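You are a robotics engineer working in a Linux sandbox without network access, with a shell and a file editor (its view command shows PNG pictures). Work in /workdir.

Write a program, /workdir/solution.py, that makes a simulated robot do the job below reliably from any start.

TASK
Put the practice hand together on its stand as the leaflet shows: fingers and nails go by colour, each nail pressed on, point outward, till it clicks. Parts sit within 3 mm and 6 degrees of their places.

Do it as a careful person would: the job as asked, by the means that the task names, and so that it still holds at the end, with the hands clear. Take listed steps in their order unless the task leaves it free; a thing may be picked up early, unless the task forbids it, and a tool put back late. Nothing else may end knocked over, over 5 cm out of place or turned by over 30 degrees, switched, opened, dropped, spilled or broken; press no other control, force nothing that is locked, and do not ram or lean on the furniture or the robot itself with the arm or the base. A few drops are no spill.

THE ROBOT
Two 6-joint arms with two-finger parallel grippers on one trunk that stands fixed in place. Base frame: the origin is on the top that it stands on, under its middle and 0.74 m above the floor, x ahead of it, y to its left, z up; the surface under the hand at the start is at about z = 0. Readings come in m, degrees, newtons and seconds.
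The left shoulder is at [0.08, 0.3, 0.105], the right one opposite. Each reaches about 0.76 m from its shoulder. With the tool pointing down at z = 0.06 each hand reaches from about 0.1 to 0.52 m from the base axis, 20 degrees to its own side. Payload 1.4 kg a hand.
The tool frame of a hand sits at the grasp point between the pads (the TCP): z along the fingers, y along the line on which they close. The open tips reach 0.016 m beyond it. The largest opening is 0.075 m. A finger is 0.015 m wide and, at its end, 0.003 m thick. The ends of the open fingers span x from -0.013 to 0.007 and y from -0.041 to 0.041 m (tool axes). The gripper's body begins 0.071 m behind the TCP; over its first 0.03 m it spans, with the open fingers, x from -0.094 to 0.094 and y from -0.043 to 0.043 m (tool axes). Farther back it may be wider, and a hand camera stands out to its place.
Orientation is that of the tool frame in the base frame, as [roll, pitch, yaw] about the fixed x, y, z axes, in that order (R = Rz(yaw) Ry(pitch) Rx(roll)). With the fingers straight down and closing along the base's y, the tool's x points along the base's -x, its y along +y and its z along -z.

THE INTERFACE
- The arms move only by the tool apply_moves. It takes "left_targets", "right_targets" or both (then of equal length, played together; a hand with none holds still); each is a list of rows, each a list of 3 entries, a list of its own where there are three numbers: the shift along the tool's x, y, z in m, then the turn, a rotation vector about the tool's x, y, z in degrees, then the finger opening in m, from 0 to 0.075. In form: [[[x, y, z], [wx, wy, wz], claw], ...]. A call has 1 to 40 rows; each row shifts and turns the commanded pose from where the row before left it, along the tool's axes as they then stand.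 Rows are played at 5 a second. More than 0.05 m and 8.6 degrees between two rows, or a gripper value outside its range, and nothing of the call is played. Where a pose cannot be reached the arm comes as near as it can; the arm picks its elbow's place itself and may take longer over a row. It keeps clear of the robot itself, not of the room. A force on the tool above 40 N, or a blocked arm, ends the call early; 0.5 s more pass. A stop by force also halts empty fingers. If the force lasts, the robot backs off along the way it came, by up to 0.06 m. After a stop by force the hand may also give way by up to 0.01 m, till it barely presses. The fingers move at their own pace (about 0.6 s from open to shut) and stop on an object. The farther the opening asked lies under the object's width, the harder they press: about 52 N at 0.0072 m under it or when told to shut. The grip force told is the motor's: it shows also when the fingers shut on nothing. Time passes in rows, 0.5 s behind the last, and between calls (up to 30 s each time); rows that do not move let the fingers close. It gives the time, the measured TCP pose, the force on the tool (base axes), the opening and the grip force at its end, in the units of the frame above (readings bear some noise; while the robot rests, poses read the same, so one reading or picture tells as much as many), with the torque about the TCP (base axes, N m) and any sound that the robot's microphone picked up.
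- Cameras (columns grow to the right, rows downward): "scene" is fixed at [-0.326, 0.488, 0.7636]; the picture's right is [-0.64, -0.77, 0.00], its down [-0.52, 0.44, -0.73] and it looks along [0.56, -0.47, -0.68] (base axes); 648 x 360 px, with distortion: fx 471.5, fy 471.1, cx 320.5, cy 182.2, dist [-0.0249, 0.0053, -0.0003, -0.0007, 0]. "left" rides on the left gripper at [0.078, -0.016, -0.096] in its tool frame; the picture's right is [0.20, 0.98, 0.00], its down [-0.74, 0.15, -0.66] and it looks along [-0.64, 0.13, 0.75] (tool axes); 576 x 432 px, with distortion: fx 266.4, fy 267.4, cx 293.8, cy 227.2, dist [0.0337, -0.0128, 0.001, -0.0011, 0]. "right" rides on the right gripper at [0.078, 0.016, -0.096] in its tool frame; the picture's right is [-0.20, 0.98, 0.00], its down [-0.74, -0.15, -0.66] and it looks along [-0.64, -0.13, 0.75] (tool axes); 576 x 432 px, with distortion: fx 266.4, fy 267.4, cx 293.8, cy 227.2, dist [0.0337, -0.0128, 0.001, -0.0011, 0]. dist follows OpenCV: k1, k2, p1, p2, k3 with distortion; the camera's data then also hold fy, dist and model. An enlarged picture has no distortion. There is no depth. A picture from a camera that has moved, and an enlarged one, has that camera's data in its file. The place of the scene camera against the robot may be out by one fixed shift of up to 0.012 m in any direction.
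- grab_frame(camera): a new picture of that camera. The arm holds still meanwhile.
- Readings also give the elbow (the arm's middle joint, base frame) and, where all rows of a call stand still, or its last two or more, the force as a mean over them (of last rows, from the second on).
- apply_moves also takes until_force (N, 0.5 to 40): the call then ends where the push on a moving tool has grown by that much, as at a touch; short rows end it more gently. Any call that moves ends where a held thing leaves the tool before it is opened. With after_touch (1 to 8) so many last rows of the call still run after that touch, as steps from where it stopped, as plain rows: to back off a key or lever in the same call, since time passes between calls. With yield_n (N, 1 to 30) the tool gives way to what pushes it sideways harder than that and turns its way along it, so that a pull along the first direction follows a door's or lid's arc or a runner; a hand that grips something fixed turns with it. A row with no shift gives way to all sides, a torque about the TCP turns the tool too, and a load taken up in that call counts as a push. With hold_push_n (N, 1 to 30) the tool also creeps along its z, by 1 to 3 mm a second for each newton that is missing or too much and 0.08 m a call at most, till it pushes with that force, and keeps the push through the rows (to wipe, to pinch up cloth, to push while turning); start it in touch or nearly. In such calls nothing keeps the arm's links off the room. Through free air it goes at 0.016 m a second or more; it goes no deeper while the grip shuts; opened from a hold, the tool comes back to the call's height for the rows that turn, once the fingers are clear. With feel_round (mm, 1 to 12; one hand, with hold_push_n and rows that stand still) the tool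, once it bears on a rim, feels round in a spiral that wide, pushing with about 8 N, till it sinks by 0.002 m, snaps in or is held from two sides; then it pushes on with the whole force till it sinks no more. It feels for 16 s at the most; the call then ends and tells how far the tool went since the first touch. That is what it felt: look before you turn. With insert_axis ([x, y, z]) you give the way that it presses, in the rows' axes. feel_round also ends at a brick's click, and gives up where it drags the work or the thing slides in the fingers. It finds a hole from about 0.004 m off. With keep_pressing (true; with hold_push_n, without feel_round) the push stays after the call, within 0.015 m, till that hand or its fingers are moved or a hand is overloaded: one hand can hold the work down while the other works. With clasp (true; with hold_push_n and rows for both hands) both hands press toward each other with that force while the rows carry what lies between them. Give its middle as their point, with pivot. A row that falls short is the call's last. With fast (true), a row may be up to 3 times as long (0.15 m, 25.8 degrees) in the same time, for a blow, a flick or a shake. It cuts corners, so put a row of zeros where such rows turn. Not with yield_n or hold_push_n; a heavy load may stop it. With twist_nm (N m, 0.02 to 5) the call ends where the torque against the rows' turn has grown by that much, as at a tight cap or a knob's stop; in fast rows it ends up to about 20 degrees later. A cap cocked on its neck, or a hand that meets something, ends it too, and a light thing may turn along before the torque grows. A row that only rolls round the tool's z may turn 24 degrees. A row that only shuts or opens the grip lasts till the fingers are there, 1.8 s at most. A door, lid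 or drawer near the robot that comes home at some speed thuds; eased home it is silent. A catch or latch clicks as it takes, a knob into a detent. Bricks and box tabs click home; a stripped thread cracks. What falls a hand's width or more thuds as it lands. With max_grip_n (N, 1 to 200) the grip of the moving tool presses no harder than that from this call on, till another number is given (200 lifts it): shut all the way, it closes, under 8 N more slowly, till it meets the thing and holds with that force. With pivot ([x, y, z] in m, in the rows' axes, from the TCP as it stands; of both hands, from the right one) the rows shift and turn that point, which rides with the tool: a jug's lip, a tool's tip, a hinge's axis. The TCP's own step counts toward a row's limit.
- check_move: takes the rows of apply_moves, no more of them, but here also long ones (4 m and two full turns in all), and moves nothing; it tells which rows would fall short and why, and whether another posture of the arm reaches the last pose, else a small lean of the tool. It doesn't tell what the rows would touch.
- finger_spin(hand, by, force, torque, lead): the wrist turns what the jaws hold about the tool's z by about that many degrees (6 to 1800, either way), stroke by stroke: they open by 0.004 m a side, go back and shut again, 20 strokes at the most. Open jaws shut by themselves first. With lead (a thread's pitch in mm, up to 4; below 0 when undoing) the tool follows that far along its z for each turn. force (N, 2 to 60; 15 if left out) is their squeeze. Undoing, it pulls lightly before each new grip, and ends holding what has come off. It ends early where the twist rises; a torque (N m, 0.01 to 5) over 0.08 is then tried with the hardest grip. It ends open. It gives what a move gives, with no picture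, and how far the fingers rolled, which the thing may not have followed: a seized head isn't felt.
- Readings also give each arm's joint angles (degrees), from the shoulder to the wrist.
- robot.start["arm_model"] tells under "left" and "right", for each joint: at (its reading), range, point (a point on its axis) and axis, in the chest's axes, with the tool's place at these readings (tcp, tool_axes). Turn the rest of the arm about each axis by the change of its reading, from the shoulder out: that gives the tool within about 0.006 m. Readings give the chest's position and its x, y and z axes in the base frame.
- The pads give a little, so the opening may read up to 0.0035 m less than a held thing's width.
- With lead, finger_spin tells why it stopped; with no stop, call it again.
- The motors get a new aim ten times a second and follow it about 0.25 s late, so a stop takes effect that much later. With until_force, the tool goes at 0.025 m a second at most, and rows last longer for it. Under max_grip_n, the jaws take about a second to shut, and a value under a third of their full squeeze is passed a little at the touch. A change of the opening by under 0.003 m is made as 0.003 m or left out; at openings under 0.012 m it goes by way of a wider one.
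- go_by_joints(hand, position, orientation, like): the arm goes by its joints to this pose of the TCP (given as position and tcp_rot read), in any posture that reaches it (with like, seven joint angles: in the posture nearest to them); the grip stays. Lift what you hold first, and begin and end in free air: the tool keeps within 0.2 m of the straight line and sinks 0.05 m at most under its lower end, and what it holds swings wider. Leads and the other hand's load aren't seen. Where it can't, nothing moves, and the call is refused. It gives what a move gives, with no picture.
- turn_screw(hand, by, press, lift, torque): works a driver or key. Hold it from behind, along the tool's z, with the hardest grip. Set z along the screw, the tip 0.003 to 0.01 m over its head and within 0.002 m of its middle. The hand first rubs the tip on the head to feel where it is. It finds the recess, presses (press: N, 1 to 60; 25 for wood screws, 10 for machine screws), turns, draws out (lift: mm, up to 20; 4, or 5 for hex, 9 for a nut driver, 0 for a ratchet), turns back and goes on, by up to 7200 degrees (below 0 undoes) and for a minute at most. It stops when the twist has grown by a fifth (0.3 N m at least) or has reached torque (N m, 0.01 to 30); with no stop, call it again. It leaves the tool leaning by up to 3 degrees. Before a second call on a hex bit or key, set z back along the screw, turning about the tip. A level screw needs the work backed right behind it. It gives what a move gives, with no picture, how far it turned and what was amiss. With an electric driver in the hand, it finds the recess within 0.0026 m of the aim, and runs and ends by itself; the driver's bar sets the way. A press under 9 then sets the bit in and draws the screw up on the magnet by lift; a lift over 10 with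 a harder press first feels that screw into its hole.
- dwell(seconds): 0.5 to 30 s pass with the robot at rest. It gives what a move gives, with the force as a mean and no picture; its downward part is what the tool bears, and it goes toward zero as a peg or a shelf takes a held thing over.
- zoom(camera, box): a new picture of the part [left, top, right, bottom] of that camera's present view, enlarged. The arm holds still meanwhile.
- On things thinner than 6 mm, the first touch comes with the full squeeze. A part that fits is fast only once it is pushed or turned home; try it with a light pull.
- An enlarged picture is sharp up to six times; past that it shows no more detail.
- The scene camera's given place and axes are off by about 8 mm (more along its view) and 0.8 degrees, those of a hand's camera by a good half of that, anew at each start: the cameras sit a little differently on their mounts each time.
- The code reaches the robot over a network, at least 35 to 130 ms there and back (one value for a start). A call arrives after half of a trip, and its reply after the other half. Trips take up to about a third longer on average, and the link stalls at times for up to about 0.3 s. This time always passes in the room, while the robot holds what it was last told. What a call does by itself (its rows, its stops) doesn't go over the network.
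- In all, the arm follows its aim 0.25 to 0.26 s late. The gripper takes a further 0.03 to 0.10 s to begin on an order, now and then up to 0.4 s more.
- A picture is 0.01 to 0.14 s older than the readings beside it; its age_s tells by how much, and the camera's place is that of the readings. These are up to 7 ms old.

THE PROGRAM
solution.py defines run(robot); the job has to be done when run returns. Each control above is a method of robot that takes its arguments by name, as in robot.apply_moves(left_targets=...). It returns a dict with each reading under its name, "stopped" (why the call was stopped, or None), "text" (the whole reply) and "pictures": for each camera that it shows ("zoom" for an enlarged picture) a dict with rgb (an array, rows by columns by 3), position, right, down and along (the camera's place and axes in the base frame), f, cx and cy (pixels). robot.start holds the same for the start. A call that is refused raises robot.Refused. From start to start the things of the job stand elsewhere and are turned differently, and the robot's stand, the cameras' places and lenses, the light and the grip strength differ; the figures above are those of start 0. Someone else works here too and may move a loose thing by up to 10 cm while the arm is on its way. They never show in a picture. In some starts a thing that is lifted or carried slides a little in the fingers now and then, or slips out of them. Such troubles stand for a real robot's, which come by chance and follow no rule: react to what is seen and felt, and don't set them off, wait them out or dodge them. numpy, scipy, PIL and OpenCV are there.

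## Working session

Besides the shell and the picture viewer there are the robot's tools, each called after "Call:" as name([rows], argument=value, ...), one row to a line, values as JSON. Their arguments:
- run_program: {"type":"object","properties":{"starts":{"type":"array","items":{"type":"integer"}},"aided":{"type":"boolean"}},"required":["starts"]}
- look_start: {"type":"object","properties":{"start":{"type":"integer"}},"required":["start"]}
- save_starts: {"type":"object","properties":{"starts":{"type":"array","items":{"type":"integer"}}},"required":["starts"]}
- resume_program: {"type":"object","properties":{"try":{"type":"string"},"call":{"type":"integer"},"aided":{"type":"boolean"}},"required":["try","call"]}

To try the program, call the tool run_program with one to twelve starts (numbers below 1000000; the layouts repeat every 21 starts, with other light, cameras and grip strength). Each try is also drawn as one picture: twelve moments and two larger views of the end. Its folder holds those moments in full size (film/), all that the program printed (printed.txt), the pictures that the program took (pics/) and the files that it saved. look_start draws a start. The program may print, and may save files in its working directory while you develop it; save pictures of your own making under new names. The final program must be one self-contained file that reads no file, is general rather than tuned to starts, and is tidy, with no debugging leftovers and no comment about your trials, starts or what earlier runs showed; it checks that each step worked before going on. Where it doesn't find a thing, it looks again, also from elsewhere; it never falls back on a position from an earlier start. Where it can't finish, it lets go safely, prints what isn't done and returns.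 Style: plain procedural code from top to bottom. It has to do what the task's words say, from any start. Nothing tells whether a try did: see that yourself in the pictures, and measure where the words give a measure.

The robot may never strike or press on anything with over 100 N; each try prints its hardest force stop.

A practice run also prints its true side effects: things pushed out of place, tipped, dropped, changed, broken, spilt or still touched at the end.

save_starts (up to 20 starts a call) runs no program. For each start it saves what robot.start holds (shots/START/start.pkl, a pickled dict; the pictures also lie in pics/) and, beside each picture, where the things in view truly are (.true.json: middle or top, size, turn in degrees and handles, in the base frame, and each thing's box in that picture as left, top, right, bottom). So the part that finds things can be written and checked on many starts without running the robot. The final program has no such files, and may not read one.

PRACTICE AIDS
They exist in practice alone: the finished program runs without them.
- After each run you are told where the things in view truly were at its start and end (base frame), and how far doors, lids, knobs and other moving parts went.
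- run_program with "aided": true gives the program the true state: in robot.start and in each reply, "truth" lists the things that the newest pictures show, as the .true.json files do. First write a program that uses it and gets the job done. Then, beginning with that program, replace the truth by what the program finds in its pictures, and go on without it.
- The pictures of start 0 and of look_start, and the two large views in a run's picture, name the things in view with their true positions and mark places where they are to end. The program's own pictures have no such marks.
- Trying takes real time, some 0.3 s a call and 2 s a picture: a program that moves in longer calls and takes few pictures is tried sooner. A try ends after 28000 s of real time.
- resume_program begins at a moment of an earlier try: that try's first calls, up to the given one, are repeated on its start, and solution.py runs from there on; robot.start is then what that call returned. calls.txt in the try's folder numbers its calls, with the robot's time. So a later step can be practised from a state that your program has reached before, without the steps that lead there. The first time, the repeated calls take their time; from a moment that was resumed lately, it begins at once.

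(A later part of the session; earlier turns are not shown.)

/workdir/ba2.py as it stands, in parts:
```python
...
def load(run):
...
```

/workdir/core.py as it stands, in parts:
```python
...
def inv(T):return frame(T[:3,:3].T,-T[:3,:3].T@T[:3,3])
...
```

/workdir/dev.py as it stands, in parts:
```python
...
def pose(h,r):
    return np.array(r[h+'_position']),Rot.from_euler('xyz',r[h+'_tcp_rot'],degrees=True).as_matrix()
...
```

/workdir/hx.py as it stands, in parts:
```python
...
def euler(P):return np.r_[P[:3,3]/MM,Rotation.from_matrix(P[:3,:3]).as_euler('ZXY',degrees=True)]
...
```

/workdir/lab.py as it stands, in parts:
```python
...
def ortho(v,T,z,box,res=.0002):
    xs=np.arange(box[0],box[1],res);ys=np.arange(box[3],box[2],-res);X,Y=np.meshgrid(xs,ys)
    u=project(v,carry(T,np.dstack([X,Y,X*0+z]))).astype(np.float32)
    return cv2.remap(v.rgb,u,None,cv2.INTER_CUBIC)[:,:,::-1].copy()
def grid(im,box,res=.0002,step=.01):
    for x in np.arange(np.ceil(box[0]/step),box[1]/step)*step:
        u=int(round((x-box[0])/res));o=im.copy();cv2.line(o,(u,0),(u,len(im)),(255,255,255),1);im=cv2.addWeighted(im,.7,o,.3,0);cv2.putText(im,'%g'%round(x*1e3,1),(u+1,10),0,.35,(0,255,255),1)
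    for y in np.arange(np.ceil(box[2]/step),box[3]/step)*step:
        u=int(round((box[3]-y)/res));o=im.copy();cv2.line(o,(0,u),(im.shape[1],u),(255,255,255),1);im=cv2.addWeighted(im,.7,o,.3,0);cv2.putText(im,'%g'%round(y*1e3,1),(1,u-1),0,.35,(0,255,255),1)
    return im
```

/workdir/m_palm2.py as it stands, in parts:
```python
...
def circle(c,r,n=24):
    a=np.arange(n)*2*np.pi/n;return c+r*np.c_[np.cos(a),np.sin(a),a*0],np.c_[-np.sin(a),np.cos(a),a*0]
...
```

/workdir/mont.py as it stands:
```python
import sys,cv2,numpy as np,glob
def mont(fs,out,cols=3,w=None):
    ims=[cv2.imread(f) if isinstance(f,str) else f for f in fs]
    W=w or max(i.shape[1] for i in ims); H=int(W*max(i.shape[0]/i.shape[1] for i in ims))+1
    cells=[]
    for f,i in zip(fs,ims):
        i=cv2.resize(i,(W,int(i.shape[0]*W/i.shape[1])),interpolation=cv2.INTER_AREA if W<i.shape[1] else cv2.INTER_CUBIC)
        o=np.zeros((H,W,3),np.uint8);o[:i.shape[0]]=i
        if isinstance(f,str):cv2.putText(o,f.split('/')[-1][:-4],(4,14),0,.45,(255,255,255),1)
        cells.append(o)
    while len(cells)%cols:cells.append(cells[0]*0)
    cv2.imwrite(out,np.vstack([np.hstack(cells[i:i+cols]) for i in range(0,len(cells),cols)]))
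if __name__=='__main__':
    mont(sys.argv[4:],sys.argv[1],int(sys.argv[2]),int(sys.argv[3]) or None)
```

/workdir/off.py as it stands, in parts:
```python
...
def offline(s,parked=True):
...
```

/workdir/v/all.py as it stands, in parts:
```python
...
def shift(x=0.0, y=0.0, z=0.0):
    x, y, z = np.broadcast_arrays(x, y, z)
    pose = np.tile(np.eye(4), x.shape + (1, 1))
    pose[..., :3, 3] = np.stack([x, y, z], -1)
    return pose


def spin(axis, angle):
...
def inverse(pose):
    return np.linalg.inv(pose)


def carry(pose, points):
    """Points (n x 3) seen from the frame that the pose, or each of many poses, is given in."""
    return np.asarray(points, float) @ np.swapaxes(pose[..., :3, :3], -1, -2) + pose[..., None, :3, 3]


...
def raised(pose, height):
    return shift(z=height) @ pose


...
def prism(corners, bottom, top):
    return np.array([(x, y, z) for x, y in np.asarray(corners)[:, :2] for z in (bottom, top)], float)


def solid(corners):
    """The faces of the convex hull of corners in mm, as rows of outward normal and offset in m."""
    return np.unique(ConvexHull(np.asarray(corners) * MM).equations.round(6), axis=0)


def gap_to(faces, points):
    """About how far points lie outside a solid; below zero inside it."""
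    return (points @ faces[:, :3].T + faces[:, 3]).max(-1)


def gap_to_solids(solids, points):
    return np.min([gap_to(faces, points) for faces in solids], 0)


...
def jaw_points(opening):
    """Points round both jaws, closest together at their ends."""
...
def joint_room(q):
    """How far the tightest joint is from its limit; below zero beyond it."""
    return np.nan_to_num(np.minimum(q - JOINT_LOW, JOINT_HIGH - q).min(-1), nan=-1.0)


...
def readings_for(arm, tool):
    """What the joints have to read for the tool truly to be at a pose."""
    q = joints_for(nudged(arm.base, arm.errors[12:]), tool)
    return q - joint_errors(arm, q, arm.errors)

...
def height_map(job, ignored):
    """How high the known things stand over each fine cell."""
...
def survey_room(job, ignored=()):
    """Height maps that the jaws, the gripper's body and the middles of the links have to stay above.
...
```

```bash
cd /workdir && cat src/86_helping.py src/90_job.py src/95_run.py; echo ------; cat ex.py; echo -----; cat hx.py; echo ----; cat e2.py
```

```text
# ---------------------------------------------------------------- parts that lie badly

def turn_over(job, plan, body):
    """Pick up a nail that lies on its back by its tab, and hand it to the other arm, which takes it as usual."""
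    turns, tilts, leans = combinations((-90, 90), np.arange(-27, 28, 9), (-8, 0, 8))
    pinches = shift(0, TAB_MIDDLE * MM, -MM) @ spin(Y, np.pi) @ jaw_poses(turns * DEG, tilts * DEG, leans * DEG, 0.01)
    costs = np.array([strain(plan.room, arm, body, body.pose @ pinches) for arm in job.arms])
    giver, pinch = cheapest(job, costs + (tilts / 20) ** 2 + (leans / 16) ** 2, pinches)
    pick(job, giver, body, pinch, TAB_WIDTH * MM)
    hand_over(job, plan, giver)


def meeting(job, plan, giver, taker):
    """Where a held nail can change hands, low over the table, and the grasp by which it is then taken."""
    body, count = giver.load, 30000
    places = job.random.uniform((0.2, -0.12, 0.04), (0.5, 0.12, 0.12), (count, 3))
    poses = nudged(shift(*places.T), np.c_[0 * places, Rotation.random(count, random_state=job.random).as_rotvec()])
    q = readings_for(giver, poses @ np.array([inverse(body.pose), inverse(body.pose) @ shift(z=-STANDOFF)])[:, None])
    usable = joint_room(q).min(0) > 6 * DEG
    usable[usable] = clearance(plan.room, giver, q[0, usable], 0.01, wide=True)[1] > 0.025
    poses = poses[usable]
    facing = (body.pose @ plan.grasps)[:, Z, Z]
    suits = (facing < np.cos(125 * DEG)) & (np.abs(plan.grasps[:, Z, Y]) < 0.01)
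    grasps, costs = plan.grasps[suits], plan.held[job.arms.index(taker)][suits] + 2 * facing[suits]
    q = readings_for(taker, poses[:, None] @ np.array([grasps, grasps @ shift(z=-STANDOFF)])[:, None])
    usable = joint_room(q).min(0) > 6 * DEG
    usable[usable] = clearance(plan.room, taker, q[0, usable], 0.025, wide=True)[1] > 0.025
    costs = np.where(usable, costs + 25 * poses[:, None, Z, 3], np.inf)
    if not np.isfinite(costs).any():
        raise Setback("the hands cannot meet")
    pose, grasp = np.unravel_index(costs.argmin(), costs.shape)
    return poses[pose], grasps[grasp]


def hand_over(job, plan, giver):
    body, taker = giver.load, other_arm(job, giver)
    pose, grasp = meeting(job, plan, giver, taker)
    travel(job, giver, readings_for(giver, pose @ inverse(body.pose)))
    check_load(job, giver)
    taker.grip = opening_for(HANDLING["nail"].width)
    travel(job, taker, readings_for(taker, place_of(body) @ grasp @ shift(z=-STANDOFF)))
    for back in (0.025, 0.001):
        expect(job, taker, body)
        glide(job, taker, place_of(body) @ grasp @ shift(z=-back), 0.006)
    look_at(job, taker.camera, body)
    home_in(job, taker, PAD, carry(place_of(body) @ grasp, [PAD])[0], 0.5 * MM)
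    take_hold(job, taker, body, HANDLING["nail"].width)
    giver.load = None
    set_opening(job, giver, opening_for(TAB_WIDTH * MM))
    glide(job, giver, tool_pose(giver) @ shift(z=-STANDOFF), 0.006)
    check_load(job, taker)


def sliding_costs(job, room, body):
    """For each coarse cell, what it costs to slide a part from there to a roomy place within easy reach."""
    step, level = round(COARSE / FINE), (room.heights < corners_of(body)[:, Z].min() + 3 * MM) & job.table
    space = cv2.distanceTransform(level.astype(np.uint8), cv2.DIST_L2, 5)[step // 2::step, step // 2::step] * FINE
    away = np.min([length(map_points(COARSE) - arm.foot) for arm in job.arms], 0)
    tolls = 1 + (np.maximum(0.7 * radius_of(body) + 0.035 - space, 0) / 0.015) ** 2
    costs = 5 * tolls + 3000 * np.maximum(np.abs(away - 0.37) - 0.13, 0)
    for _ in range(40):
        costs = np.min([np.roll(costs, move, (0, 1)) + tolls * length(move) for move in np.argwhere(disc(2.3)[1]) - 2], 0)
    return (costs + (np.maximum(away - 0.6, 0) / 0.012) ** 2).astype(np.float32)


def sides_of(body):
    """The solids of a part as seen from above, as upright prisms in the base frame."""
    return [solid(prism(carry(body.pose, part) / MM, -1000, 1000)) for part in body.shape.parts]


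def strokes_for(job, room, arm, body, count):
    """Tool poses in which an arm's shut jaws stand just clear of a part, and ways to push it from there."""
    middle, radius, sides = carry(body.pose, [middle_of(body)])[0], radius_of(body), sides_of(body)
    rays = ring(0, 0, 0, 1, 120)
    places = middle + np.arange(radius + 0.03, 0, -MM)[:, None, None] * rays
    places = places[(gap_to_solids(sides, places) < 3 * MM + 0.16 * radius).argmax(0), np.arange(len(rays))]
    places[:, Z] = corners_of(body)[:, Z].min() + 2 * MM + 0.04 * radius
    ray = job.random.integers(len(rays), size=count)
    turns, tilts, leans, slants = job.random.uniform(-1, 1, (4, count)) * np.array([[180], [35], [61], [60]]) * DEG
    tools = shift(*places[ray].T) @ spin(Z, turns) @ spin(X, leans) @ DOWN @ spin(Y, tilts) @ shift(*-TIP)
    q = readings_for(arm, np.array([tools, raised(tools, 0.03)]))
    kept = np.flatnonzero(joint_room(q).min(0) > DEG)[:8000]
    kept = kept[clearance(room, arm, q[0, kept], 0.0)[0] > 1.5 * MM]
    kept = kept[blade_gaps(body, sides, carry(tools[kept], BLADE)).min(-1) > 0.1 * radius][:1500]
    return tools[kept], carry(spin(Z, slants[kept]), -rays[ray[kept], None])[:, 0]


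def blade_gaps(body, sides, points):
    return np.where(points[..., Z] < corners_of(body)[:, Z].max() + MM, gap_to_solids(sides, points), 1)


def slide(body, blades, friction=0.25):
    """The poses that a part slides through as each of many blades (steps x blades x points x 3) pushes it."""
    middle, gyration, sides = carry(body.pose, [middle_of(body)])[0], 0.55 * radius_of(body), sides_of(body)
    faces = np.array([np.resize(each, (max(map(len, sides)), 4)) for each in sides])
    every = np.arange(blades.shape[1])
    moves = [np.tile(np.eye(4), (len(every), 1, 1))]
    for before, blade in zip(blades, blades[1:]):
        back = inverse(moves[-1])
        nearest = blade_gaps(body, sides, carry(back, blade)).argmin(-1)
        point, way = carry(back, np.stack([blade[every, nearest], before[every, nearest]], 1)).transpose(1, 0, 2)
        gaps = np.einsum("sfk,nk->nsf", faces[..., :3], point) + faces[..., 3]
        side = gaps.max(-1).argmin(-1)
        normal, depth = faces[side, gaps[every, side].argmax(-1), :3], np.maximum(-gaps[every, side].max(-1), 0)
        lever, tangent = np.cross(UP, point - middle) / gyration, np.cross(UP, normal)
        force = point - way - lever * dot(lever, point - way) / (1 + dot(lever, lever))
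        force = tangent * np.clip(dot(force, tangent) / np.maximum(-dot(force, normal), 1e-9), -friction, friction) - normal
        force *= depth[:, None] / (1 - dot(lever, force) * dot(lever, normal))
        step = np.hstack([force, UP * dot(lever, force) / gyration])
        moves.append(moves[-1] @ nudged(shift(*middle), step) @ shift(*-middle))
    return np.array(moves) @ body.pose


def best_stroke(job, room, arm, body, costs):
    """The stroke by which an arm lowers a part's sliding cost most, even if it is a little off either way."""
    starts, ways = strokes_for(job, room, arm, body, 60000)
    if not len(starts):
        return Record(gain=0)
    tools = shift(*np.linspace(0, radius_of(body) + 0.025, 33)[:, None] * ways.T[:, None]) @ starts
    aside = shift(*np.cross(UP, ways).T * 0.05 * radius_of(body))
    poses = np.array([slide(body, carry(off @ tools, BLADE))[::4] for off in (aside, inverse(aside))])
    tools, q = tools[::4], readings_for(arm, tools[::4])
    usable = joint_room(q) > 0
    usable[usable] = clearance(room, arm, q[usable], 0.0)[0] > 0
    cells = (carry(poses, [middle_of(body)])[..., 0, 1::-1] - MAP_CORNER[::-1]) / COARSE - 0.5
    bumps = (room.jaws[cells_of(carry(poses, body.shape.points), FINE)] > corners_of(body)[:, Z].min() + 3 * MM).sum(-1)
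    totals = (sample(costs, cells) + 2 * np.maximum.accumulate(bumps, 1)).mean(0)
    gains = (totals[0] - totals) * np.cumprod(usable, 0) * (2 - starts[:, Z, Z])
    last, best = np.unravel_index(gains.argmax(), gains.shape)
    return Record(gain=gains[last, best], arm=arm, tools=tools[:last + 1, best], pose=poses[0, last, best])


def nudge(job, plan, body):
    """Push a part that no grasp reaches toward a better place, with the shut jaws."""
    costs, back = sliding_costs(job, plan.room, body), inverse(body.pose)
    best = max((best_stroke(job, plan.room, arm, body, costs) for arm in job.arms), key=lambda stroke: stroke.gain)
    if best.gain <= 0:
        raise Setback(f"the {body.name} is out of reach")
    say('nudge', best.arm.side, 'worth %.1f' % best.gain, euler(best.tools[0]), 'to', euler(best.tools[-1])[:3], 'predict', euler(best.pose)[[0, 1, 3]], 'from', euler(body.pose)[[0, 1, 3]])
    arm, arm.grip = best.arm, 0.0
    come_over(job, arm, body, best.tools[0])
    expect(job, arm, body)
    tools = body.pose @ back @ best.tools
    glide(job, arm, raised(tools[0], HANDLING[body.kind].rise))
    glide(job, arm, tools[0], 0.006, free=False)
    body.pose, body.seen = body.pose @ back @ best.pose, False
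    ahead = unit((tools[-1] - tools[0])[:3, 3])
    push(job, arm, line_between(tools[0], tools[-1], 0.005), TIP, ahead * (body.kind == "palm"))
    say('nudged', tr(body), mmdeg(step_between(tools[-1], tool_pose(arm))))
    glide(job, arm, shift(*-4 * MM * ahead) @ tool_pose(arm), free=False)
    rise(job, arm, 0.03)

# ---------------------------------------------------------------- the job

def new_camera(job, name):
    picture = job.robot.start["pictures"][name]
    camera = new_body(job, name, "camera")
    camera.focal, camera.centre = picture["f"], np.array([picture["cx"], picture["cy"]])
    camera.size = np.array(picture["rgb"].shape[1::-1], float)
    camera.nominal = picture_pose(picture)
    return camera


def add_arm(job, side, foot):
    start = job.robot.start
    read, base = read_pose(start, side), shift(*foot, SHOULDER_HEIGHT)
    opening = float(np.clip(start[side + "_opening"], 0, WIDE_OPEN))
    q = joints_for(base, read)
    arm = Record(side=side, foot=np.r_[foot, 0], base=base, q=q, aim=q, lead=USUAL_LEAD, band=FRICTION_BAND, adrift=True,
                 play=np.zeros(6), errors=np.r_[np.zeros(12), USUAL_FOOTING], opening=opening, grip=opening,
                 slots=claim_slots(job, np.r_[BIAS_SPREAD, SLACK_SPREAD, FOOTING_SPREAD]), load=None, width=0.0, misses=0,
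                 angles=start[side + "_joint angles"])
    job.arms.append(arm)
    arm.jaws = new_body(job, side + " jaws", "jaws")
    assume(job, arm.jaws, np.eye(4), np.zeros(6), arm)
    learn(job, job.trunk, arm.jaws, read, certainty(2.5, 2.5, 2.5, np.inf, np.inf, np.inf))
    arm.camera = new_camera(job, side)
    arm.camera.nominal = inverse(read) @ arm.camera.nominal
    assume(job, arm.camera, arm.camera.nominal, spread(5, 5, 5, 0.4, 0.4, 0.4), arm)


def new_job(robot):
    job = Record(robot=robot, covariance=np.zeros((0, 0)), bodies=[], arms=[], clicks=0, setbacks=0,
                 random=np.random.default_rng(0))
    job.known = np.ones(map_points(FINE).shape[:2], bool)
    job.trunk = new_body(job, "trunk", "trunk", trunk_shape())
    job.trunk.pose = np.eye(4)
    add_arm(job, "left", (0.06, 0.3))
    add_arm(job, "right", (0.06, -0.3))
    job.scene = new_camera(job, "scene")
    assume(job, job.scene, job.scene.nominal, spread(10, 10, 10, 0.7, 0.7, 0.7))
    job.leaflet = new_body(job, "leaflet", "leaflet", leaflet_shape())
    job.stand = new_body(job, "stand", "stand", stand_shape())
    job.holder = new_body(job, "tip holder", "holder", holder_shape())
    job.palm = new_body(job, "palm", "palm", palm_shape())
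    job.fingers = [new_body(job, colour + " finger", "finger", finger_shape(colour), colour) for colour in COLOURS]
    job.nails = [new_body(job, colour + " nail", "nail", nail_shape(colour), colour) for colour in COLOURS]
    job.palm.parent, job.palm.seat = job.stand, seat_on_stand()
    for finger, nail in zip(job.fingers, job.nails):
        finger.parent, finger.seat = job.palm, seat_on_palm(finger.colour)
        nail.parent, nail.seat = finger, seat_on_finger(nail.colour)
    job.parts = [job.palm] + job.fingers + job.nails
    return job



def advance(job, body):
    """Take the next step with a part. True once it is seen in its place."""
    for each in (body.parent, body):
        if not each.seen and not each.hand:
            find(job, each)
    offset = offset_of(body)
    body.seated = in_seat(body)
    body.clicked &= body.seated
    say('advance', body.name, mmdeg(offset), 'seated', body.seated, 'clicked', body.clicked, tr(body))
    if body.seated and body.kind == "nail" and not body.clicked:
        press_home(job, body)
    elif body.seated and body.kind == "finger" and abs(offset[5]) > 2 * DEG:
        straighten(job, body)
    elif body.seated and (body.clicked or offset[Z] < 3 * MM):
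        return True
    else:
        move(job, body)
    return False


def move(job, body):
    plan = plan_for(job, body)
    if not body.hand and body.pose[Z, Z] < -0.5 and body.kind == "nail":
        turn_over(job, plan, body)
    elif not body.hand:
        costs = pick_costs(job, plan, body, body.pose)
        if not np.isfinite(costs).any():
            nudge(job, plan, body)
            return
        arm, grasp = cheapest(job, costs, plan.grasps)
        say('pick', arm.side, euler(grasp), 'cost %.1f' % costs.min())
        pick(job, arm, body, grasp, HANDLING[body.kind].width)
    elif (body.pose[Z, Z] > 0) and body.kind == "nail":
        hand_over(job, plan, body.hand)
    deliver(job, plan, body.hand)


def recover(job):
    """Free the hands from whatever they touch."""
    for arm in job.arms:
        if tool_pose(arm)[Z, 3] < 0.08:
            if arm.load is None and arm.grip == 0:
                set_opening(job, arm, arm.opening + 8 * MM)
            rise(job, arm, 0.03)


def install(job, body):
    job.setbacks = 0
    for _ in range(14):
        try:
            if advance(job, body):
                return True
        except Setback as setback:
            say('SETBACK', setback)
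            job.setbacks += 1
            try:
                recover(job)
            except Setback as setback:
                say('SETBACK', setback)
    return False
------
from hx import *
import hx,traceback
def begin(robot):
    job=new_job(Spy(robot))
    say('leaflet',H.truth['leaflet']['centre'],H.truth['leaflet']['yaw'])
    for a in job.arms:
        renew_aim(job,a);follow(job,a,sweep(a,a.q,np.r_[a.q[0],LOOKOUT[1:]]));calibrate_camera(job,a)
        pass_through(job,a,[PERCH,PERCH+(np.sign(a.foot[Y])*25*DEG,0,0,0,0,0)])
    snap(job,job.scene)
    say('leaflet',H.truth['leaflet']['centre'],H.truth['leaflet']['yaw'])
    for a in job.arms:snap(job,a.camera)
    for b in [job.leaflet,job.stand,job.holder]+job.parts:
        if tname(b) in H.truth:assume(job,b,tpose(b),spread(3,3,.3,.3,.3,2) if b.kind!='nail' else spread(3,3,1,3,3,3));b.seen=True
    for n in job.nails:
        if H.truth[tname(n)]['tilt']!=24 or H.truth[tname(n)]['centre'][2]>.007:n.seen=False
    hull_table(job)
    for a in job.arms[::-1]:
        near=sorted(job.fingers,key=lambda b:abs(length(b.pose[:2,3]-a.foot[:2])-.33))[:2]
        tour(job,a,near+near+[job.stand])
    say('leaflet',H.truth['leaflet']['centre'],H.truth['leaflet']['yaw'])
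    return job
def tour(job,a,bs,dist=.22):
    park(job,other_arm(job,a));used=[]
    for b in bs:
        d=take_vantage(job,a,corners_of(b),dist,used)
        if d is not None:used.append(d);look_at(job,a.camera,b)
def identify(job,a,b,n=3):
    o=H.truth[tname(b)];c=np.array(o['centre']);gs=[]
    for k,r in enumerate(rests_of(b)):
        for t in (0,np.pi):
            P=spin(Z,o['yaw']*DEG+t)@r;P[:3,3]=c;gs.append(Record(pose=P,score=0,tag='%d/%d'%(k,t)))
    used=[];save=H.save
    for k in range(n):
        d=take_vantage(job,a,c[None],.18,used,40*DEG);used+=[d]*(d is not None);assume(job,b,gs[0].pose,spread(3,3,3,10,10,10))
        v=view_of(job,a.camera,corners_of(b),.012);H.save=False;H.quiet=True
        try_guesses(job,v,b,gs,spread(2,2,2,8,8,8) if k==0 else spread(1.5,1.5,1.5,4,4,4));H.save=save;H.quiet=False
        say('guesses',b.name,[(g.tag,round(g.score,2)) for g in gs[:5]])
        assume(job,b,gs[0].pose,spread(2,2,2,3,3,3));observe(job,v,b)
    say('identified',b.name,euler(b.pose),tr(b))
def find(job,b):
    if not hasattr(job.robot.r,'w'):snap(job,job.scene)
    a=min(job.arms,key=lambda a:abs(length(tpose(b)[:2,3]-a.foot[:2])-.33)+(a.load is not None));park(job,other_arm(job,a))
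    if b.kind=='nail':identify(job,a,b,2)
    else:assume(job,b,tpose(b),spread(3,3,.3,.3,.3,2));tour(job,a,[b,b],.28)
    b.seen=True;b.seated=in_seat(b);settle(job,b)
hx.find=find
def do(job,parts):
    for b in parts:
        try:ok=install(job,b)
        except Exception:say('EXC',traceback.format_exc()[-900:]);return
        say('DONE' if ok else 'FAILED',b.name,toff(b));checkpoint(job)
        if not ok:return
-----
"dev harness: the program's source plus logging"
import glob,os,sys,time,pickle
SRC=os.environ.get('SRC','/workdir/src')
exec(compile(''.join(open(f).read() for f in sorted(glob.glob(SRC+'/*.py'))),'/workdir/v/all.py','exec'),globals())
np.set_printoptions(precision=1,suppress=True,linewidth=200)
H=Record(misses=[],calls=0,n=0,truth={},t=0,log=None,save=True,views=[],quiet=False,force=6,pull=2)
def say(*a):
    if H.log is None:H.log=open('log.txt','w')
    print('[%.0f]'%H.t,*a,file=H.log,flush=True)
def gap_to_shape(b,p):return gap_to_solids(b.shape.solids,p)
def mmdeg(v):return np.r_[v[:3]/MM,v[3:]/DEG]
class Spy:
    def __init__(s,r):s.r=r;s.start=r.start;s.Refused=r.Refused;s.note(r.start)
    def note(s,r):
        for o in r.get('truth') or []:H.truth[o['name']]=o
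        H.t=r.get('t',H.t);return r
    def __getattr__(s,k):
        def f(**kw):
            H.calls+=1;r=s.note(getattr(s.r,k)(**kw))
            if r.get('stopped'):say('STOPPED',r['stopped'])
            for l in r['text'].split('\n'):
                if not l.startswith(('left_','right_','t:','chest','left joints allow','right joints allow')) and k not in('zoom','grab_frame') and l.strip() and l!=r.get('stopped'):say('TEXT',l[:200])
            return r
        return f
def overlay(job,view,body,pose,col=(0,255,255),im=None):
    if im is None:im=np.ascontiguousarray((255*view.image[:,:,::-1]**.75).astype(np.uint8))
    line=outline(job,view,body,pose)
    for u in project(view,carry(pose,line.points)):cv2.circle(im,tuple(int(round(x*8)) for x in u),9,col,-1,cv2.LINE_AA,3)
    return im
_fit=fit_outline
def fit_outline(job,view,body,expected,prior,start=None):
    f=_fit(job,view,body,expected,prior,start)
    if H.quiet:return f
    H.n+=1
    if f:say('fit',H.n,view.camera.name,body.name,'m%.2f n%d s%.1f'%(f.match,f.count,f.surprise),mmdeg(step_between(view.pose@expected,view.pose@f.pose)))
    else:say('fit',H.n,view.camera.name,body.name,None)
    if H.save:
        im=overlay(job,view,body,expected,(255,0,0))
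        if f:overlay(job,view,body,f.pose,im=im)
        cv2.imwrite('f%03d.jpg'%H.n,im)
        if f and H.save==2:pickle.dump(dict(image=(view.image*255+.5).astype(np.uint8),focal=view.focal,centre=view.centre,size=view.size,pose=view.pose,name=body.name,rel=f.pose,match=f.match,held=body.hand is not None),open('f%03d.pkl'%H.n,'wb'))
    return f
def snap(job,camera,points=None,margin=.02):
    v=take_view(job,camera) if points is None else view_of(job,camera,np.array(points),margin);H.n+=1
    cv2.imwrite('f%03d.jpg'%H.n,(255*v.image[:,:,::-1]**.75).astype(np.uint8));say('snap',H.n);return v
def tname(b):return {'stand':'hand stand','holder':'tip holder','palm':'practice palm','leaflet':'leaflet'}.get(b.kind) or b.colour+(' almond nail' if b.kind=='nail' else ' ball thumb' if b.colour=='red' else ' ball finger')
def tpose(b):
    o=H.truth[tname(b)];T=shift(*o['centre'])@spin(Z,o['yaw']*DEG)
    if b.kind=='nail':return T@(spin(X,-o['tilt']*DEG) if o['tilt']<35 else spin(Y,o['tilt']*DEG))
    T=T@shift(z=-o['size'][2]/2)
    if b.kind=='palm':return T@shift(.0072,.0029)
    if b.kind=='finger':return T@shift(0,-o['size'][1]/2+.0064)
    return T
def tdiff(b):return mmdeg(step_between(tpose(b),place_of(b)))

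def jump(job,arm,T):
    q=readings_for(arm,T);assert joint_room(q)>-.05,q/DEG
    return follow(job,arm,sweep(arm,arm.q,q))
def _pack(v,job):
    if isinstance(v,Record):
        for i,a in enumerate(job.arms):
            if v is a:return ('@arm',i)
        for i,b in enumerate(job.bodies):
            if v is b:return ('@body',i)
        return ('@rec',{k:_pack(x,job) for k,x in vars(v).items() if not callable(x)})
    if isinstance(v,list):return [_pack(x,job) for x in v]
    if isinstance(v,dict):return {k:_pack(x,job) for k,x in v.items() if k not in('pictures','arm_model')}
    return v
def _unpack(v,job):
    if isinstance(v,tuple) and len(v)==2 and isinstance(v[0],str) and v[0][:1]=='@':
        return job.arms[v[1]] if v[0]=='@arm' else job.bodies[v[1]] if v[0]=='@body' else Record(**_unpack(v[1],job))
    if isinstance(v,list):return [_unpack(x,job) for x in v]
    if isinstance(v,dict):return {k:_unpack(x,job) for k,x in v.items()}
    return v
def checkpoint(job):
    np.save('misses.npy',np.array(H.misses))
    d=lambda r,skip:{k:_pack(v,job) for k,v in vars(r).items() if k not in skip}
    pickle.dump(dict(job=d(job,('robot','bodies','arms')),arms=[d(a,()) for a in job.arms],bodies=[d(b,('shape',)) for b in job.bodies],truth=H.truth,n=H.n),open('ck%d.pkl'%H.calls,'wb'));say('CHECKPOINT',H.calls)
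def restore(robot,path):
    s=pickle.load(open('/workdir/runs/'+path,'rb'))
    job=new_job(Record(start=pickle.load(open('/workdir/shots/0/start.pkl','rb'))));job.robot=robot and Spy(robot)
    for r,d in zip([job]+job.arms+job.bodies,[s['job']]+s['arms']+s['bodies']):vars(r).update(_unpack(d,job))
    H.truth=s['truth'];H.n=s['n'];H.calls=int(path.split('ck')[-1][:-4]);return job
def hull_table(job):
    pts=[corners_of(b) for b in job.parts+[job.stand,job.holder] if b.pose is not None]+[np.array([[.06,.4,0],[.06,-.4,0],[0,0,0]])]
    r,c=cells_of(np.vstack(pts),FINE);m=np.zeros(map_points(FINE).shape[:2],np.uint8)
    cv2.fillConvexPoly(m,cv2.convexHull(np.c_[c,r].astype(np.int32)),1);job.table=cv2.dilate(m,disc(25)[1])>0
    if job.palm.pose[0,3]>.65:P=map_points(FINE);job.table=(P[...,1]<.36)&(P[...,1]>-.42)&(P[...,0]>0)
def tr(b):
    o=H.truth[tname(b)];return 'T %s yaw %d tilt %d'%(np.array(o['centre'])*1000,o['yaw'],o['tilt'])
def euler(P):return np.r_[P[:3,3]/MM,Rotation.from_matrix(P[:3,:3]).as_euler('ZXY',degrees=True)]
def toff(b):
    if b.parent is None:return ''
    o=H.truth[tname(b)];S=tpose(b.parent)@b.seat;P=tpose(b)
    return 'TRUE off %s tilt %d'%(mmdeg(step_between(np.eye(4),inverse(S)@P))[[0,1,2,5]],o['tilt'])
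H.obs=[];_learn=learn;_note=note_joints
def learn(job,camera,body,seen,information):
    a=camera.hand
    if a is not None and camera.kind=='camera':H.obs.append(dict(side=a.side,q=a.q.copy(),play=a.play,ways=getattr(a,'ways',np.zeros(6)).copy(),name=body.name,kind=body.kind,seen=seen,info=information,held=body.hand is not None,n=H.n,t=H.t,load=a.load and a.load.name,
        true=tpose(body) if body.kind!='jaws' and tname(body) in H.truth else None,nominal=camera.nominal,mount=camera.pose.copy(),aim=a.aim.copy()))
    _learn(job,camera,body,seen,information)
def note_joints(job,arm,path):
    w=getattr(arm,'ways',np.zeros(6));b=arm.q
    for q in np.atleast_2d(path):w=np.clip(w+(q-b)/(.15*DEG),-1,1);b=q
    arm.ways=w;_note(job,arm,path)
def dump():pickle.dump(H.obs,open('obs.pkl','wb'))
----
from ex import *
import hx
def rake_tool(job,room,arm,body,opening,lo=35,hi=55):
    count=40000;sides=sides_of(body);R=job.random
    spots=carry(body.pose,np.c_[R.uniform(-.05,.05,count),R.uniform(-.07,.05,count),np.full(count,.02)])
    spots=spots[gap_to_solids(sides,spots)<-8*MM];count=len(spots)
    turns,tilts,leans=R.uniform((-180,-15,lo),(180,15,hi),(count,3)).T*DEG;sg=R.choice([-1,1],count)
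    tips=np.c_[np.full(count,.001),sg*opening/2,np.full(count,.0143)]
    tools=shift(*spots.T)@spin(Z,turns)@spin(X,sg*leans)@DOWN@spin(Y,tilts)@shift(*-tips.T)
    q=readings_for(arm,np.array([tools,raised(tools,.03)]));k=np.flatnonzero(joint_room(q).min(0)>2*DEG)
    J=jaw_points(opening);P=carry(tools[k],J);low=J[:,1]*sg[k,None]<0
    gaps=np.where(low&(P[...,2]<.026),gap_to_solids(sides,P),1).min(1);zs=P[...,2].min(1)
    ok=(gaps>4*MM)&(zs>3*MM)&(clearance(room,arm,q[0,k],opening)[0]>2*MM);k=k[ok]
    say('rake options',arm.side,len(k))
    if not len(k):return None
    depth=-gap_to_solids(sides,spots[k]);b=k[np.argmax(depth/.01-np.abs(tilts[k])*3+joint_room(q[0,k]).clip(0,.2)*3)]
    return tools[b],tips[b]
def rake(job,body,opening,down,way,lead=2,**kw):
    room=survey_room(job,[body]);o=[(a,rake_tool(job,room,a,body,opening,**kw)) for a in job.arms];o=[x for x in o if x[1] is not None]
    if not o:return
    arm,(tool,tip)=o[0];hold=inverse(body.pose)@tool;say('rake',arm.side,euler(tool),carry(hold,[tip])*1000,tr(body))
    reach_down(job,arm,body,hold,opening,5*MM);tool=body.pose@hold
    sink(job,arm,5*MM);push(job,arm,[tool_pose(arm)]*2,tip,-down*UP);say('touch',mmdeg(step_between(tool,tool_pose(arm))),tr(body));snap(job,job.scene,[tool[:3,3]],.08)
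    way=np.array(way)
    for k in range(3):
        s,e=shift(*way*k/3)@tool,shift(*way*(k+1)/3)@tool
        push(job,arm,line_between(s,e,.004),tip,lead*unit(way)-down*UP);say('dragging',mmdeg(step_between(e,tool_pose(arm))),tr(body))
    push(job,arm,[tool_pose(arm)]*2,tip,0*UP);rise(job,arm,.03);find(job,body)
```

```bash
cd /workdir && ls -t v | head -60 | tr '\n' ' '; echo; cat m_palm2.py | head -50; cat off.py; ls runs | tr '\n' ' '
```

```text
o1.txt o2.txt all.py a.png mock lag.pkl r2f.txt r2p.txt views31.pkl p.txt b.png nailshape.pkl nailsets.pkl fing.pkl palm.pkl c.png mounts.pkl 009_start41.pkl 009_start20.pkl scenes3.png truth.txt scenes2.png scenes1.png scenes0.png 
from lab import *
V,X,T0=pickle.load(open('v/palm.pkl','rb'))
def circle(c,r,n=24):
    a=np.arange(n)*2*np.pi/n;return c+r*np.c_[np.cos(a),np.sin(a),a*0],np.c_[-np.sin(a),np.cos(a),a*0]
def fitcircle(c,r,keep=None,fixz=False):
    x=np.r_[c,r]
    for reach in (4,3,2,2):
        obs=[]
        for v in V:
            P,D=circle(x[:3]/1e3,x[3]/1e3);uv,n=pn(v,carry(T0,P),D@T0[:3,:3].T);d,w=edges(v.img,uv,n,reach)
            k=(w>.04)&(uv>5).all(1)&(uv<[570,426]).all(1)
            if keep is not None:k&=keep(P,carry(inv(T0),v.T[:3,3]))
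            obs.append((v,k,uv+n*d[:,None],n))
        f=lambda x:np.concatenate([(((project(v,carry(T0,circle(x[:3]/1e3,x[3]/1e3)[0]))-e)*n).sum(1))[k]/.3 for v,k,e,n in obs])
        x=gn(f,x,4,1e-3)
    return x,np.median(np.abs(f(x)))*.3
for p in carry(inv(T0),X)*1e3:print('dot',*fitcircle(p,4.1))
for p in ([7.3,-16.3,21],[7.3,21.8,21]):print('hole',*fitcircle(np.array(p),4.6))
for p in ([-37.3,7.3,18],[-24.3,56.3,18],[-1.7,63,19],[19.7,60,19],[39,48.7,18]):
    p=np.array(p)
    print('sock',*fitcircle(p,6.5,lambda P,C:((P-p/1e3)[:,:2]@(C[:2]-p[:2]/1e3)>0)&((P-p/1e3)[:,:2]@(p[:2]-[5,-10])<.1)))
for v in V:print((carry(inv(T0),v.T[:3,3])*1e3).round(0),end=' ')
box=(-.055,.052,-.005,.078)
mont([grid(ortho(V[i],T0,.0195,box,.00012),box,.00012,.005) for i in (4,5,8,9)],'v/a.png',2,890)
"offline jobs built from the saved starts and their truth"
from hx import *
import json,hx
def all_truth(lay):
    T={}
    for f in sorted(glob.glob('/workdir/shots/*/pics/000_*.true.json')):
        if int(f.split('/')[3])%21==lay:
            for o in json.load(open(f))['things']:T[o['name']]=o
    extra='/workdir/v/truth%d.json'%lay
    if os.path.exists(extra):
        for o in json.load(open(extra)):T.setdefault(o['name'],o)
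    return T
def offline(s,parked=True):
    job=new_job(Record(start=pickle.load(open(f'/workdir/shots/{s}/start.pkl','rb'))));H.truth=all_truth(s%21)
    for b in job.bodies:
        if b.shape is not None and b.kind!='trunk':
            if tname(b) in H.truth:assume(job,b,tpose(b),spread(1,1,1,1,1,1))
            else:print(s,'missing',b.name)
    if parked:
        for a in job.arms:a.q=a.aim=PERCH+(np.sign(a.foot[Y])*25*DEG,0,0,0,0,0)
    return job
002_start1 004_start1 005_start0 006_start0 007_start0 008_start0 009_start20 009_start41 011_start0 011_start108 011_start13 011_start2 011_start20 011_start4 011_start416 011_start9 012_start1 012_start18 012_start20 013_start1 014_start18 014_start20 015_start0 016_start10 017_start10 017_start19 018_start19 019_start19 020_start19 021_start19 022_start19 023_start19 024_start19 025_start2 025_start4 025_start7 026_start1 026_start13 026_start7 027_start1 027_start19 028_start1 029_start1 029_start19 030_start1 030_start19 030_start20 031_start1 031_start19 031_start20 032_start13 033_start1 033_start19 033_start20 034_start19 035_start1 035_start19 036_start1 036_start15 036_start6 037_start1 
```

```bash
cd /workdir && cat lab.py | head -60; cat > t9.py <<'E'
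from lab import *
V,X,T0=pickle.load(open('v/palm.pkl','rb'))
for i,v in enumerate(V):print(i,(carry(inv(T0),v.T[:3,3])*1e3).round(0))
box=(-.06,.056,-.078,.078)
mont([grid(ortho(V[i],T0,.018,box,.0002),box,.0002,.01) for i in (4,5,8)],'v/a.png',3,580)
E
python3 t9.py
```

```text
"offline helpers for building the part models from saved pictures"
from core import *
import dev,sv1
from cal2 import tau
from mont import mont
K=np.radians([0,.16,.08,.7,.4,0]);BL=np.radians([0,-.3,.18,0,.07,.35])*0
J=np.array([(7.77,15.38,-34),(7.48,10.52,-22),(7.24,7.13,-13.25),(6.93,5.52,-3),(7.07,2.33,13.96),(6.0,0,14.47),(-5.2,-0.19,13.74),(-26.9,0.54,-11),(-48.35,2.11,-35)])/1e3
N=[5,4,4,8,2,4,7,7]
def jaw(o):
    P=[];D=[]
    for s in (-1,1):
        V=J*[1,s,1]+[0,s*o/2,0]
        for a,b,n in zip(V,V[1:],N):
            P+= [a+(b-a)*(k+.5)/n for k in range(n)];D+=[(b-a)/np.linalg.norm(b-a)]*n
    return np.array(P),np.array(D)
def use(o,hand):
    seg=np.tile(np.repeat(range(8),N),2);s=np.repeat([-1,1],sum(N));cy=MOUNT[hand][1,3]
    return (seg<5)|((o>.03)&(s*(s*o/2-cy)>.012))
def pn(v,P,D):
    uv=project(v,P);t=project(v,P+D*1e-4)-uv;t/=np.linalg.norm(t,axis=1)[:,None];return uv,t[:,::-1]*[1,-1]
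def mount(run,h):
    V=[v for v in views(run,'tips') if v.cam==h]
    if not V:return MOUNT[h]
    G=np.stack(np.meshgrid(*[np.arange(-.016,.0161,.0012)]*3),-1).reshape(-1,3);sc=0
    for v in V:
        v.o=v.read[h+'_opening'];v.img=np.sqrt(v.img)
        v.T=MOUNT[h];P,D=jaw(v.o);k=use(v.o,h);P,D=P[k][::2],D[k][::2];uv,n=pn(v,P,D)
        b=cv2.GaussianBlur(v.img.mean(2),(0,0),2.5);gr=np.dstack([cv2.Sobel(b,-1,1,0),cv2.Sobel(b,-1,0,1)])
        s=sample(gr,project(v,P[None]-G[:,None]));sc=sc+np.minimum(np.abs((s*n).sum(-1)),.15).sum(1)
    m=np.r_[G[np.argmax(sc)],0,0,0];M=MOUNT[h]
    def cam(m):return frame(M[:3,:3]@turn(m[3:]),M[:3,3]+m[:3])
    for reach in (8,5,3,2):
        obs=[]
        for v in V:
            v.T=cam(m);P,D=jaw(v.o);uv,n=pn(v,P,D);d,w=edges(v.img,uv,n,reach);k=use(v.o,h)&(w>.015)&(uv>3).all(1)&(uv<[572,428]).all(1);obs.append((v,P[k],(uv+n*d[:,None])[k],n[k]))
        def res(m):
            o=[]
            for v,P,e,n in obs:v.T=cam(m);o.append(((project(v,P)-e)*n).sum(1))
            return np.r_[np.concatenate(o),m/.012]
        m=least_squares(res,m,loss='soft_l1',f_scale=.5).x
    return cam(m)
def prep(run,tag):
    V=views(run,tag);h=V[0].cam;M=mount(run,h)
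    for v in V:
        Tt=v.T@inv(MOUNT[h]);v.q=dev.ik(h,Tt[:3,3],Tt[:3,:3],-1);v.tau=tau(h,v.q);v.M=M
    return V
SL=np.radians([.15,.05,.05,.12,.12,.3]);SO=np.radians([.7,1.5,1.5,1.5,1.3,2]);SM=np.array([.001]*3+[.005]*3)
def setcam(v,arm,loc=0):
    p,R=dev.fk(v.cam,v.q+arm[:6]*SO+K*v.tau+loc*SL);v.T=nudge(frame(R,p)@v.M,arm[6:]*SM);return v
def gn(f,x,it=8,eps=1e-4,lam=1e-6):
    for i in range(it):
        r=f(x);Jm=np.array([(f(x+eps*e)-r)/eps for e in np.eye(len(x))]).T
        w=1/np.sqrt(1+(r/2)**2);x=x-np.linalg.solve(Jm.T@(Jm*w[:,None])+lam*np.eye(len(x)),Jm.T@(r*w))
    return x
def truthpose(o):return frame(dev.rz(np.radians(o['yaw'])),[o['centre'][0],o['centre'][1],0])
def ortho(v,T,z,box,res=.0002):
    xs=np.arange(box[0],box[1],res);ys=np.arange(box[3],box[2],-res);X,Y=np.meshgrid(xs,ys)
    u=project(v,carry(T,np.dstack([X,Y,X*0+z]))).astype(np.float32)
    return cv2.remap(v.rgb,u,None,cv2.INTER_CUBIC)[:,:,::-1].copy()
def grid(im,box,res=.0002,step=.01):
0 [-10.  11. 190.]
1 [ 40.  72. 171.]
2 [-13.   9. 191.]
3 [-13.  83. 173.]
4 [-13.   1. 190.]
5 [-64.  55. 171.]
6 [-86.   3. 171.]
7 [ -4. -10. 189.]
8 [-66. -49. 172.]
9 [  4.  -8. 192.]
10 [-20. -78. 172.]
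```

View /workdir/v/a.png

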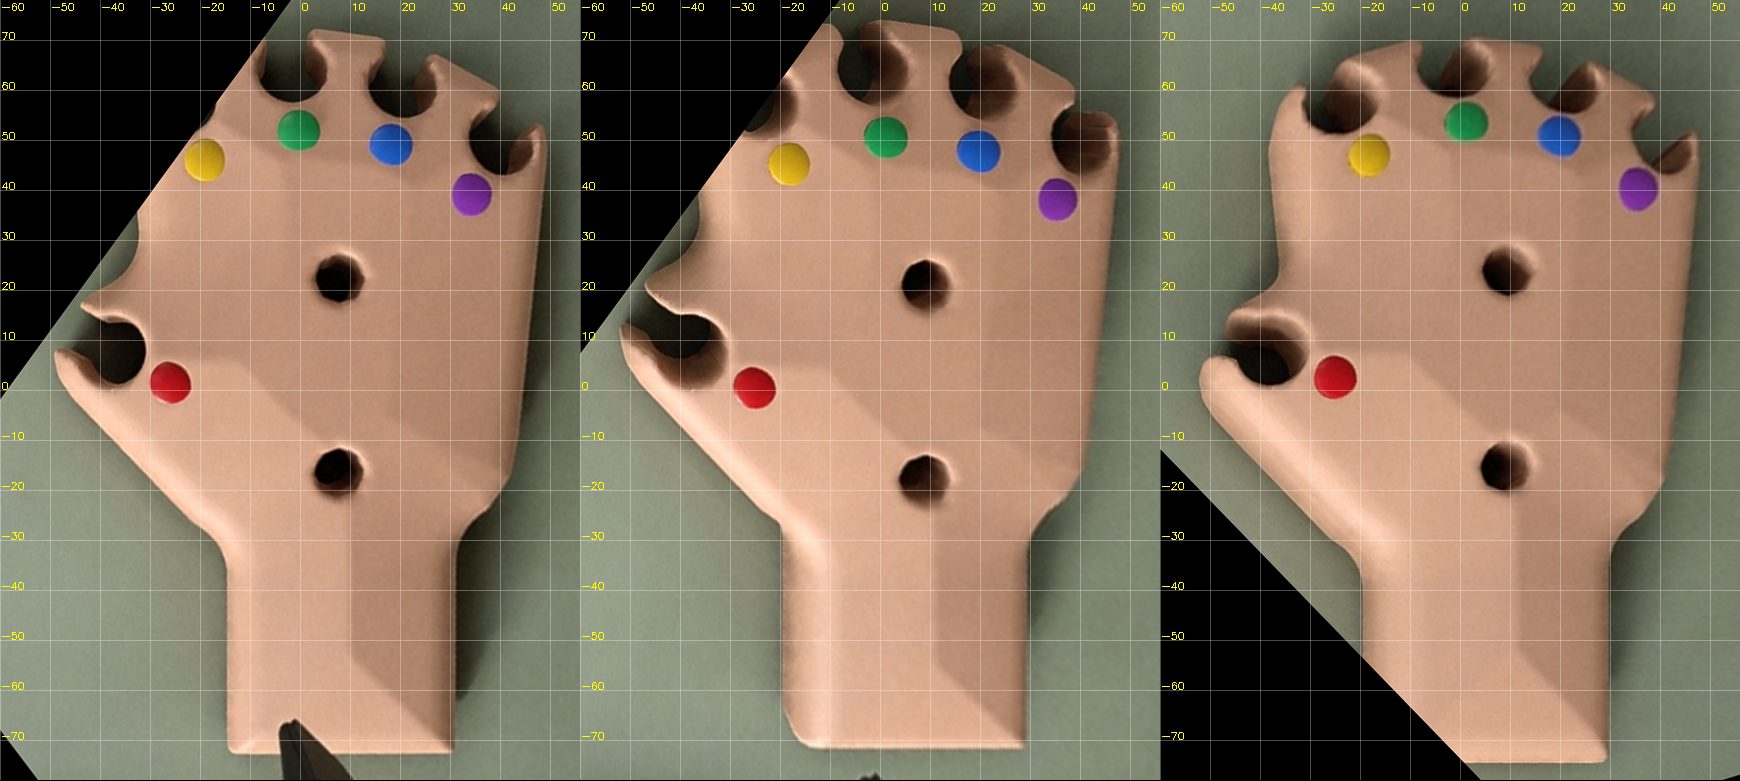

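```bash
cd /workdir && cat > t9.py <<'E'
from off import *
def wall(c,side):
    x,y,a=SOCKETS[c];return carry(shift(x,y)@spin(Z,a*DEG),[(side*5,-5,0),(side*5,7.5,0)])[:,:2]
grips={'redlo':np.vstack([wall('red',-1),[(-57,2),(-44,-11)]]),'redup':np.vstack([wall('red',1),[(-40,21),(-33,10)]]),
 'yel':np.vstack([wall('yellow',-1),[(-42,57),(-44,46)]]),'yg':np.vstack([wall('yellow',1),wall('green',-1)]),'gb':np.vstack([wall('green',1),wall('blue',-1)]),
 'bp':np.vstack([wall('blue',1),wall('purple',-1)]),'pur':np.vstack([wall('purple',1),[(41,49),(40,38)]]),'wrist':np.array([(-23,-74.5),(23,-74.5),(23,-35),(-23,-35)])}
dirs={'redlo':50,'redup':62,'yel':12,'yg':13,'gb':-4,'bp':-22,'pur':-18,'wrist':0}
core=[np.vstack([[(23,-33),(33,-21),(40,38),(-44,46),(-40,21),(-23,-33)]]+[wall(c,s)[:1] for c in COLOURS[1:] for s in(-1,1)]),np.vstack([wall('red',-1)[:1],[(-44,-11),(-23,-33),(0,0)]])]
sol=[solid(prism(p,-50,19)) for p in list(grips.values())+core]
GP=np.vstack([GRIPPER_POINTS[:49+25]/MM,box((30,55),(-20,0,20),(-110,)),box((68,90),(-32,0,32),(-84,)),box((107,),(-32,0,32),(-104,))])*MM
R=np.random.default_rng(0)
for s in (1,2,4,6,7,14,15,16):
    job=offline(s);b=job.palm;room=survey_room(job,[b]);print('layout',s,euler(b.pose)[[0,1,3]])
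    for arm in job.arms:
      for name,poly in grips.items():
        n=60000;P=prism(poly,0,19)*MM
        turns=(dirs[name]+R.choice([-90,90],n)+R.uniform(-25,25,n))*DEG;tilts=R.uniform(-60,60,n)*DEG;leans=R.uniform(-45,45,n)*DEG
        A=spin(Z,turns)@spin(X,leans)@DOWN@spin(Y,tilts)
        w=R.dirichlet(np.ones(len(poly))*.7,n)@poly*MM;p=np.c_[w,R.uniform(.004,.016,n)]
        T=shift(*p.T)@A@shift(*-PAD)
        L=carry(inverse(T),P)[...,1];lo,hi=L.min(1),L.max(1);T=T@shift(y=(lo+hi)/2);W=hi-lo
        q=readings_for(arm,np.array([b.pose@T,raised(b.pose@T,.022)]));jr=joint_room(q).min(0);k=np.flatnonzero((jr>DEG)&(W<.068))
        if not len(k):continue
        k=k[:6000];J0=jaw_points(0.0002);J=J0+np.sign(J0[:,1:2])*(0,1,0)*(W[k,None,None]/2+.002)
        JP=np.einsum('nij,nkj->nki',T[k,:3,:3],J)+T[k,None,:3,3]
        g=gap_to_solids(sol,JP).min(1);zj=JP[...,2].min(1);zc=carry(T[k],GP)[...,2].min(1)
        ok=(g>.001)&(zj>.001)&(zc>.004)
        # how deep each pad reaches into the grip
        S=solid(prism(poly,-50,19));deep=[]
        for sg in(-1,1):
            line=np.array([(PAD[0],0,PAD[2])])+np.linspace(0,1,8)[:,None]*0
            pts=T[k,None,:3,3]+np.einsum('nij,nkj->nki',T[k,:3,:3],np.stack([np.full((len(k),6),PAD[0]),sg*W[k,None]/2*np.linspace(.1,.9,6),np.full((len(k),6),PAD[2])],-1))
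            deep.append(-gap_to(S,pts).min(1))
        deep=np.min(deep,0);ok&=deep>.001
        if not ok.any():continue
        dev=np.degrees(np.arccos(np.abs(T[k,:3,1]@np.array([np.cos(dirs[name]*DEG),np.sin(dirs[name]*DEG),0]))))
        j=np.flatnonzero(ok)[np.argmin(dev[ok])];i=k[j]
        print('   ',arm.side,name,'n',ok.sum(),'dev %.0f tilt %.0f lean %.0f W %.0f deep %.1f cam %.0f jr %.0f'%(dev[j],tilts[i]/DEG,leans[i]/DEG,W[i]/MM,deep[j]/MM,zc[j]/MM,jr[i]/DEG),(p[i]/MM).round())
E
time python3 t9.py
```

```text
layout 1 [719.5  83.1  -6. ]
    left redlo n 9 dev 6 tilt -48 lean 6 W 10 deep 1.3 cam 6 jr 26 [-54.   1.  14.]
layout 2 [ 746.5 -125.7   49. ]
    right redlo n 4 dev 5 tilt -50 lean -2 W 9 deep 1.3 cam 5 jr 18 [-53.   1.  14.]
layout 4 [ 749.9   94.5 -128. ]
    left wrist n 20 dev 4 tilt -49 lean -4 W 47 deep 1.9 cam 6 jr 8 [ -7. -73.  14.]
layout 6 [738.9   5.2  46. ]
    left yg n 1 dev 3 tilt -49 lean 3 W 17 deep 1.3 cam 6 jr 8 [-24.  65.  13.]
layout 7 [ 714.  -35. -162.]
layout 14 [ 747.2   82.4 -125. ]
    left wrist n 25 dev 2 tilt -51 lean -1 W 47 deep 4.1 cam 4 jr 14 [ 17. -64.  15.]
layout 15 [747.3  47.3 115. ]
    left bp n 2 dev 9 tilt -49 lean -8 W 18 deep 1.7 cam 5 jr 2 [28. 58. 14.]
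layout 16 [754.7 -79.3 -65. ]
    right wrist n 13 dev 6 tilt -47 lean 1 W 50 deep 2.9 cam 14 jr 11 [  0. -72.  15.]
real	0m45.309s
user	0m42.629s
sys	0m2.041s
```

```bash
cd /workdir && cat > t10.py <<'E'
from off import *
ims=[]
for s in (1,2,4,6,7,14,15,16):
    job=offline(s);h=height_map(job,());im=np.clip(h/.03*200+55*(h>0),0,255).astype(np.uint8);im=cv2.cvtColor(im,cv2.COLOR_GRAY2BGR)
    for a in job.arms:
        for r in(.55,.62,.7):
            c=((a.foot[:2]-MAP_CORNER)/FINE).astype(int);cv2.circle(im,(int(c[1]),int(c[0])),int(r/FINE),(0,120,0),1)
    im=np.ascontiguousarray(im[300:600,230:680][::-1,::-1]);cv2.putText(im,str(s),(5,20),0,.7,(0,255,255),2);ims.append(im)
cv2.imwrite('v/a.png',np.vstack([np.hstack(ims[:4]),np.hstack(ims[4:])]))
E
python3 t10.py
```

```text
(no output)
```

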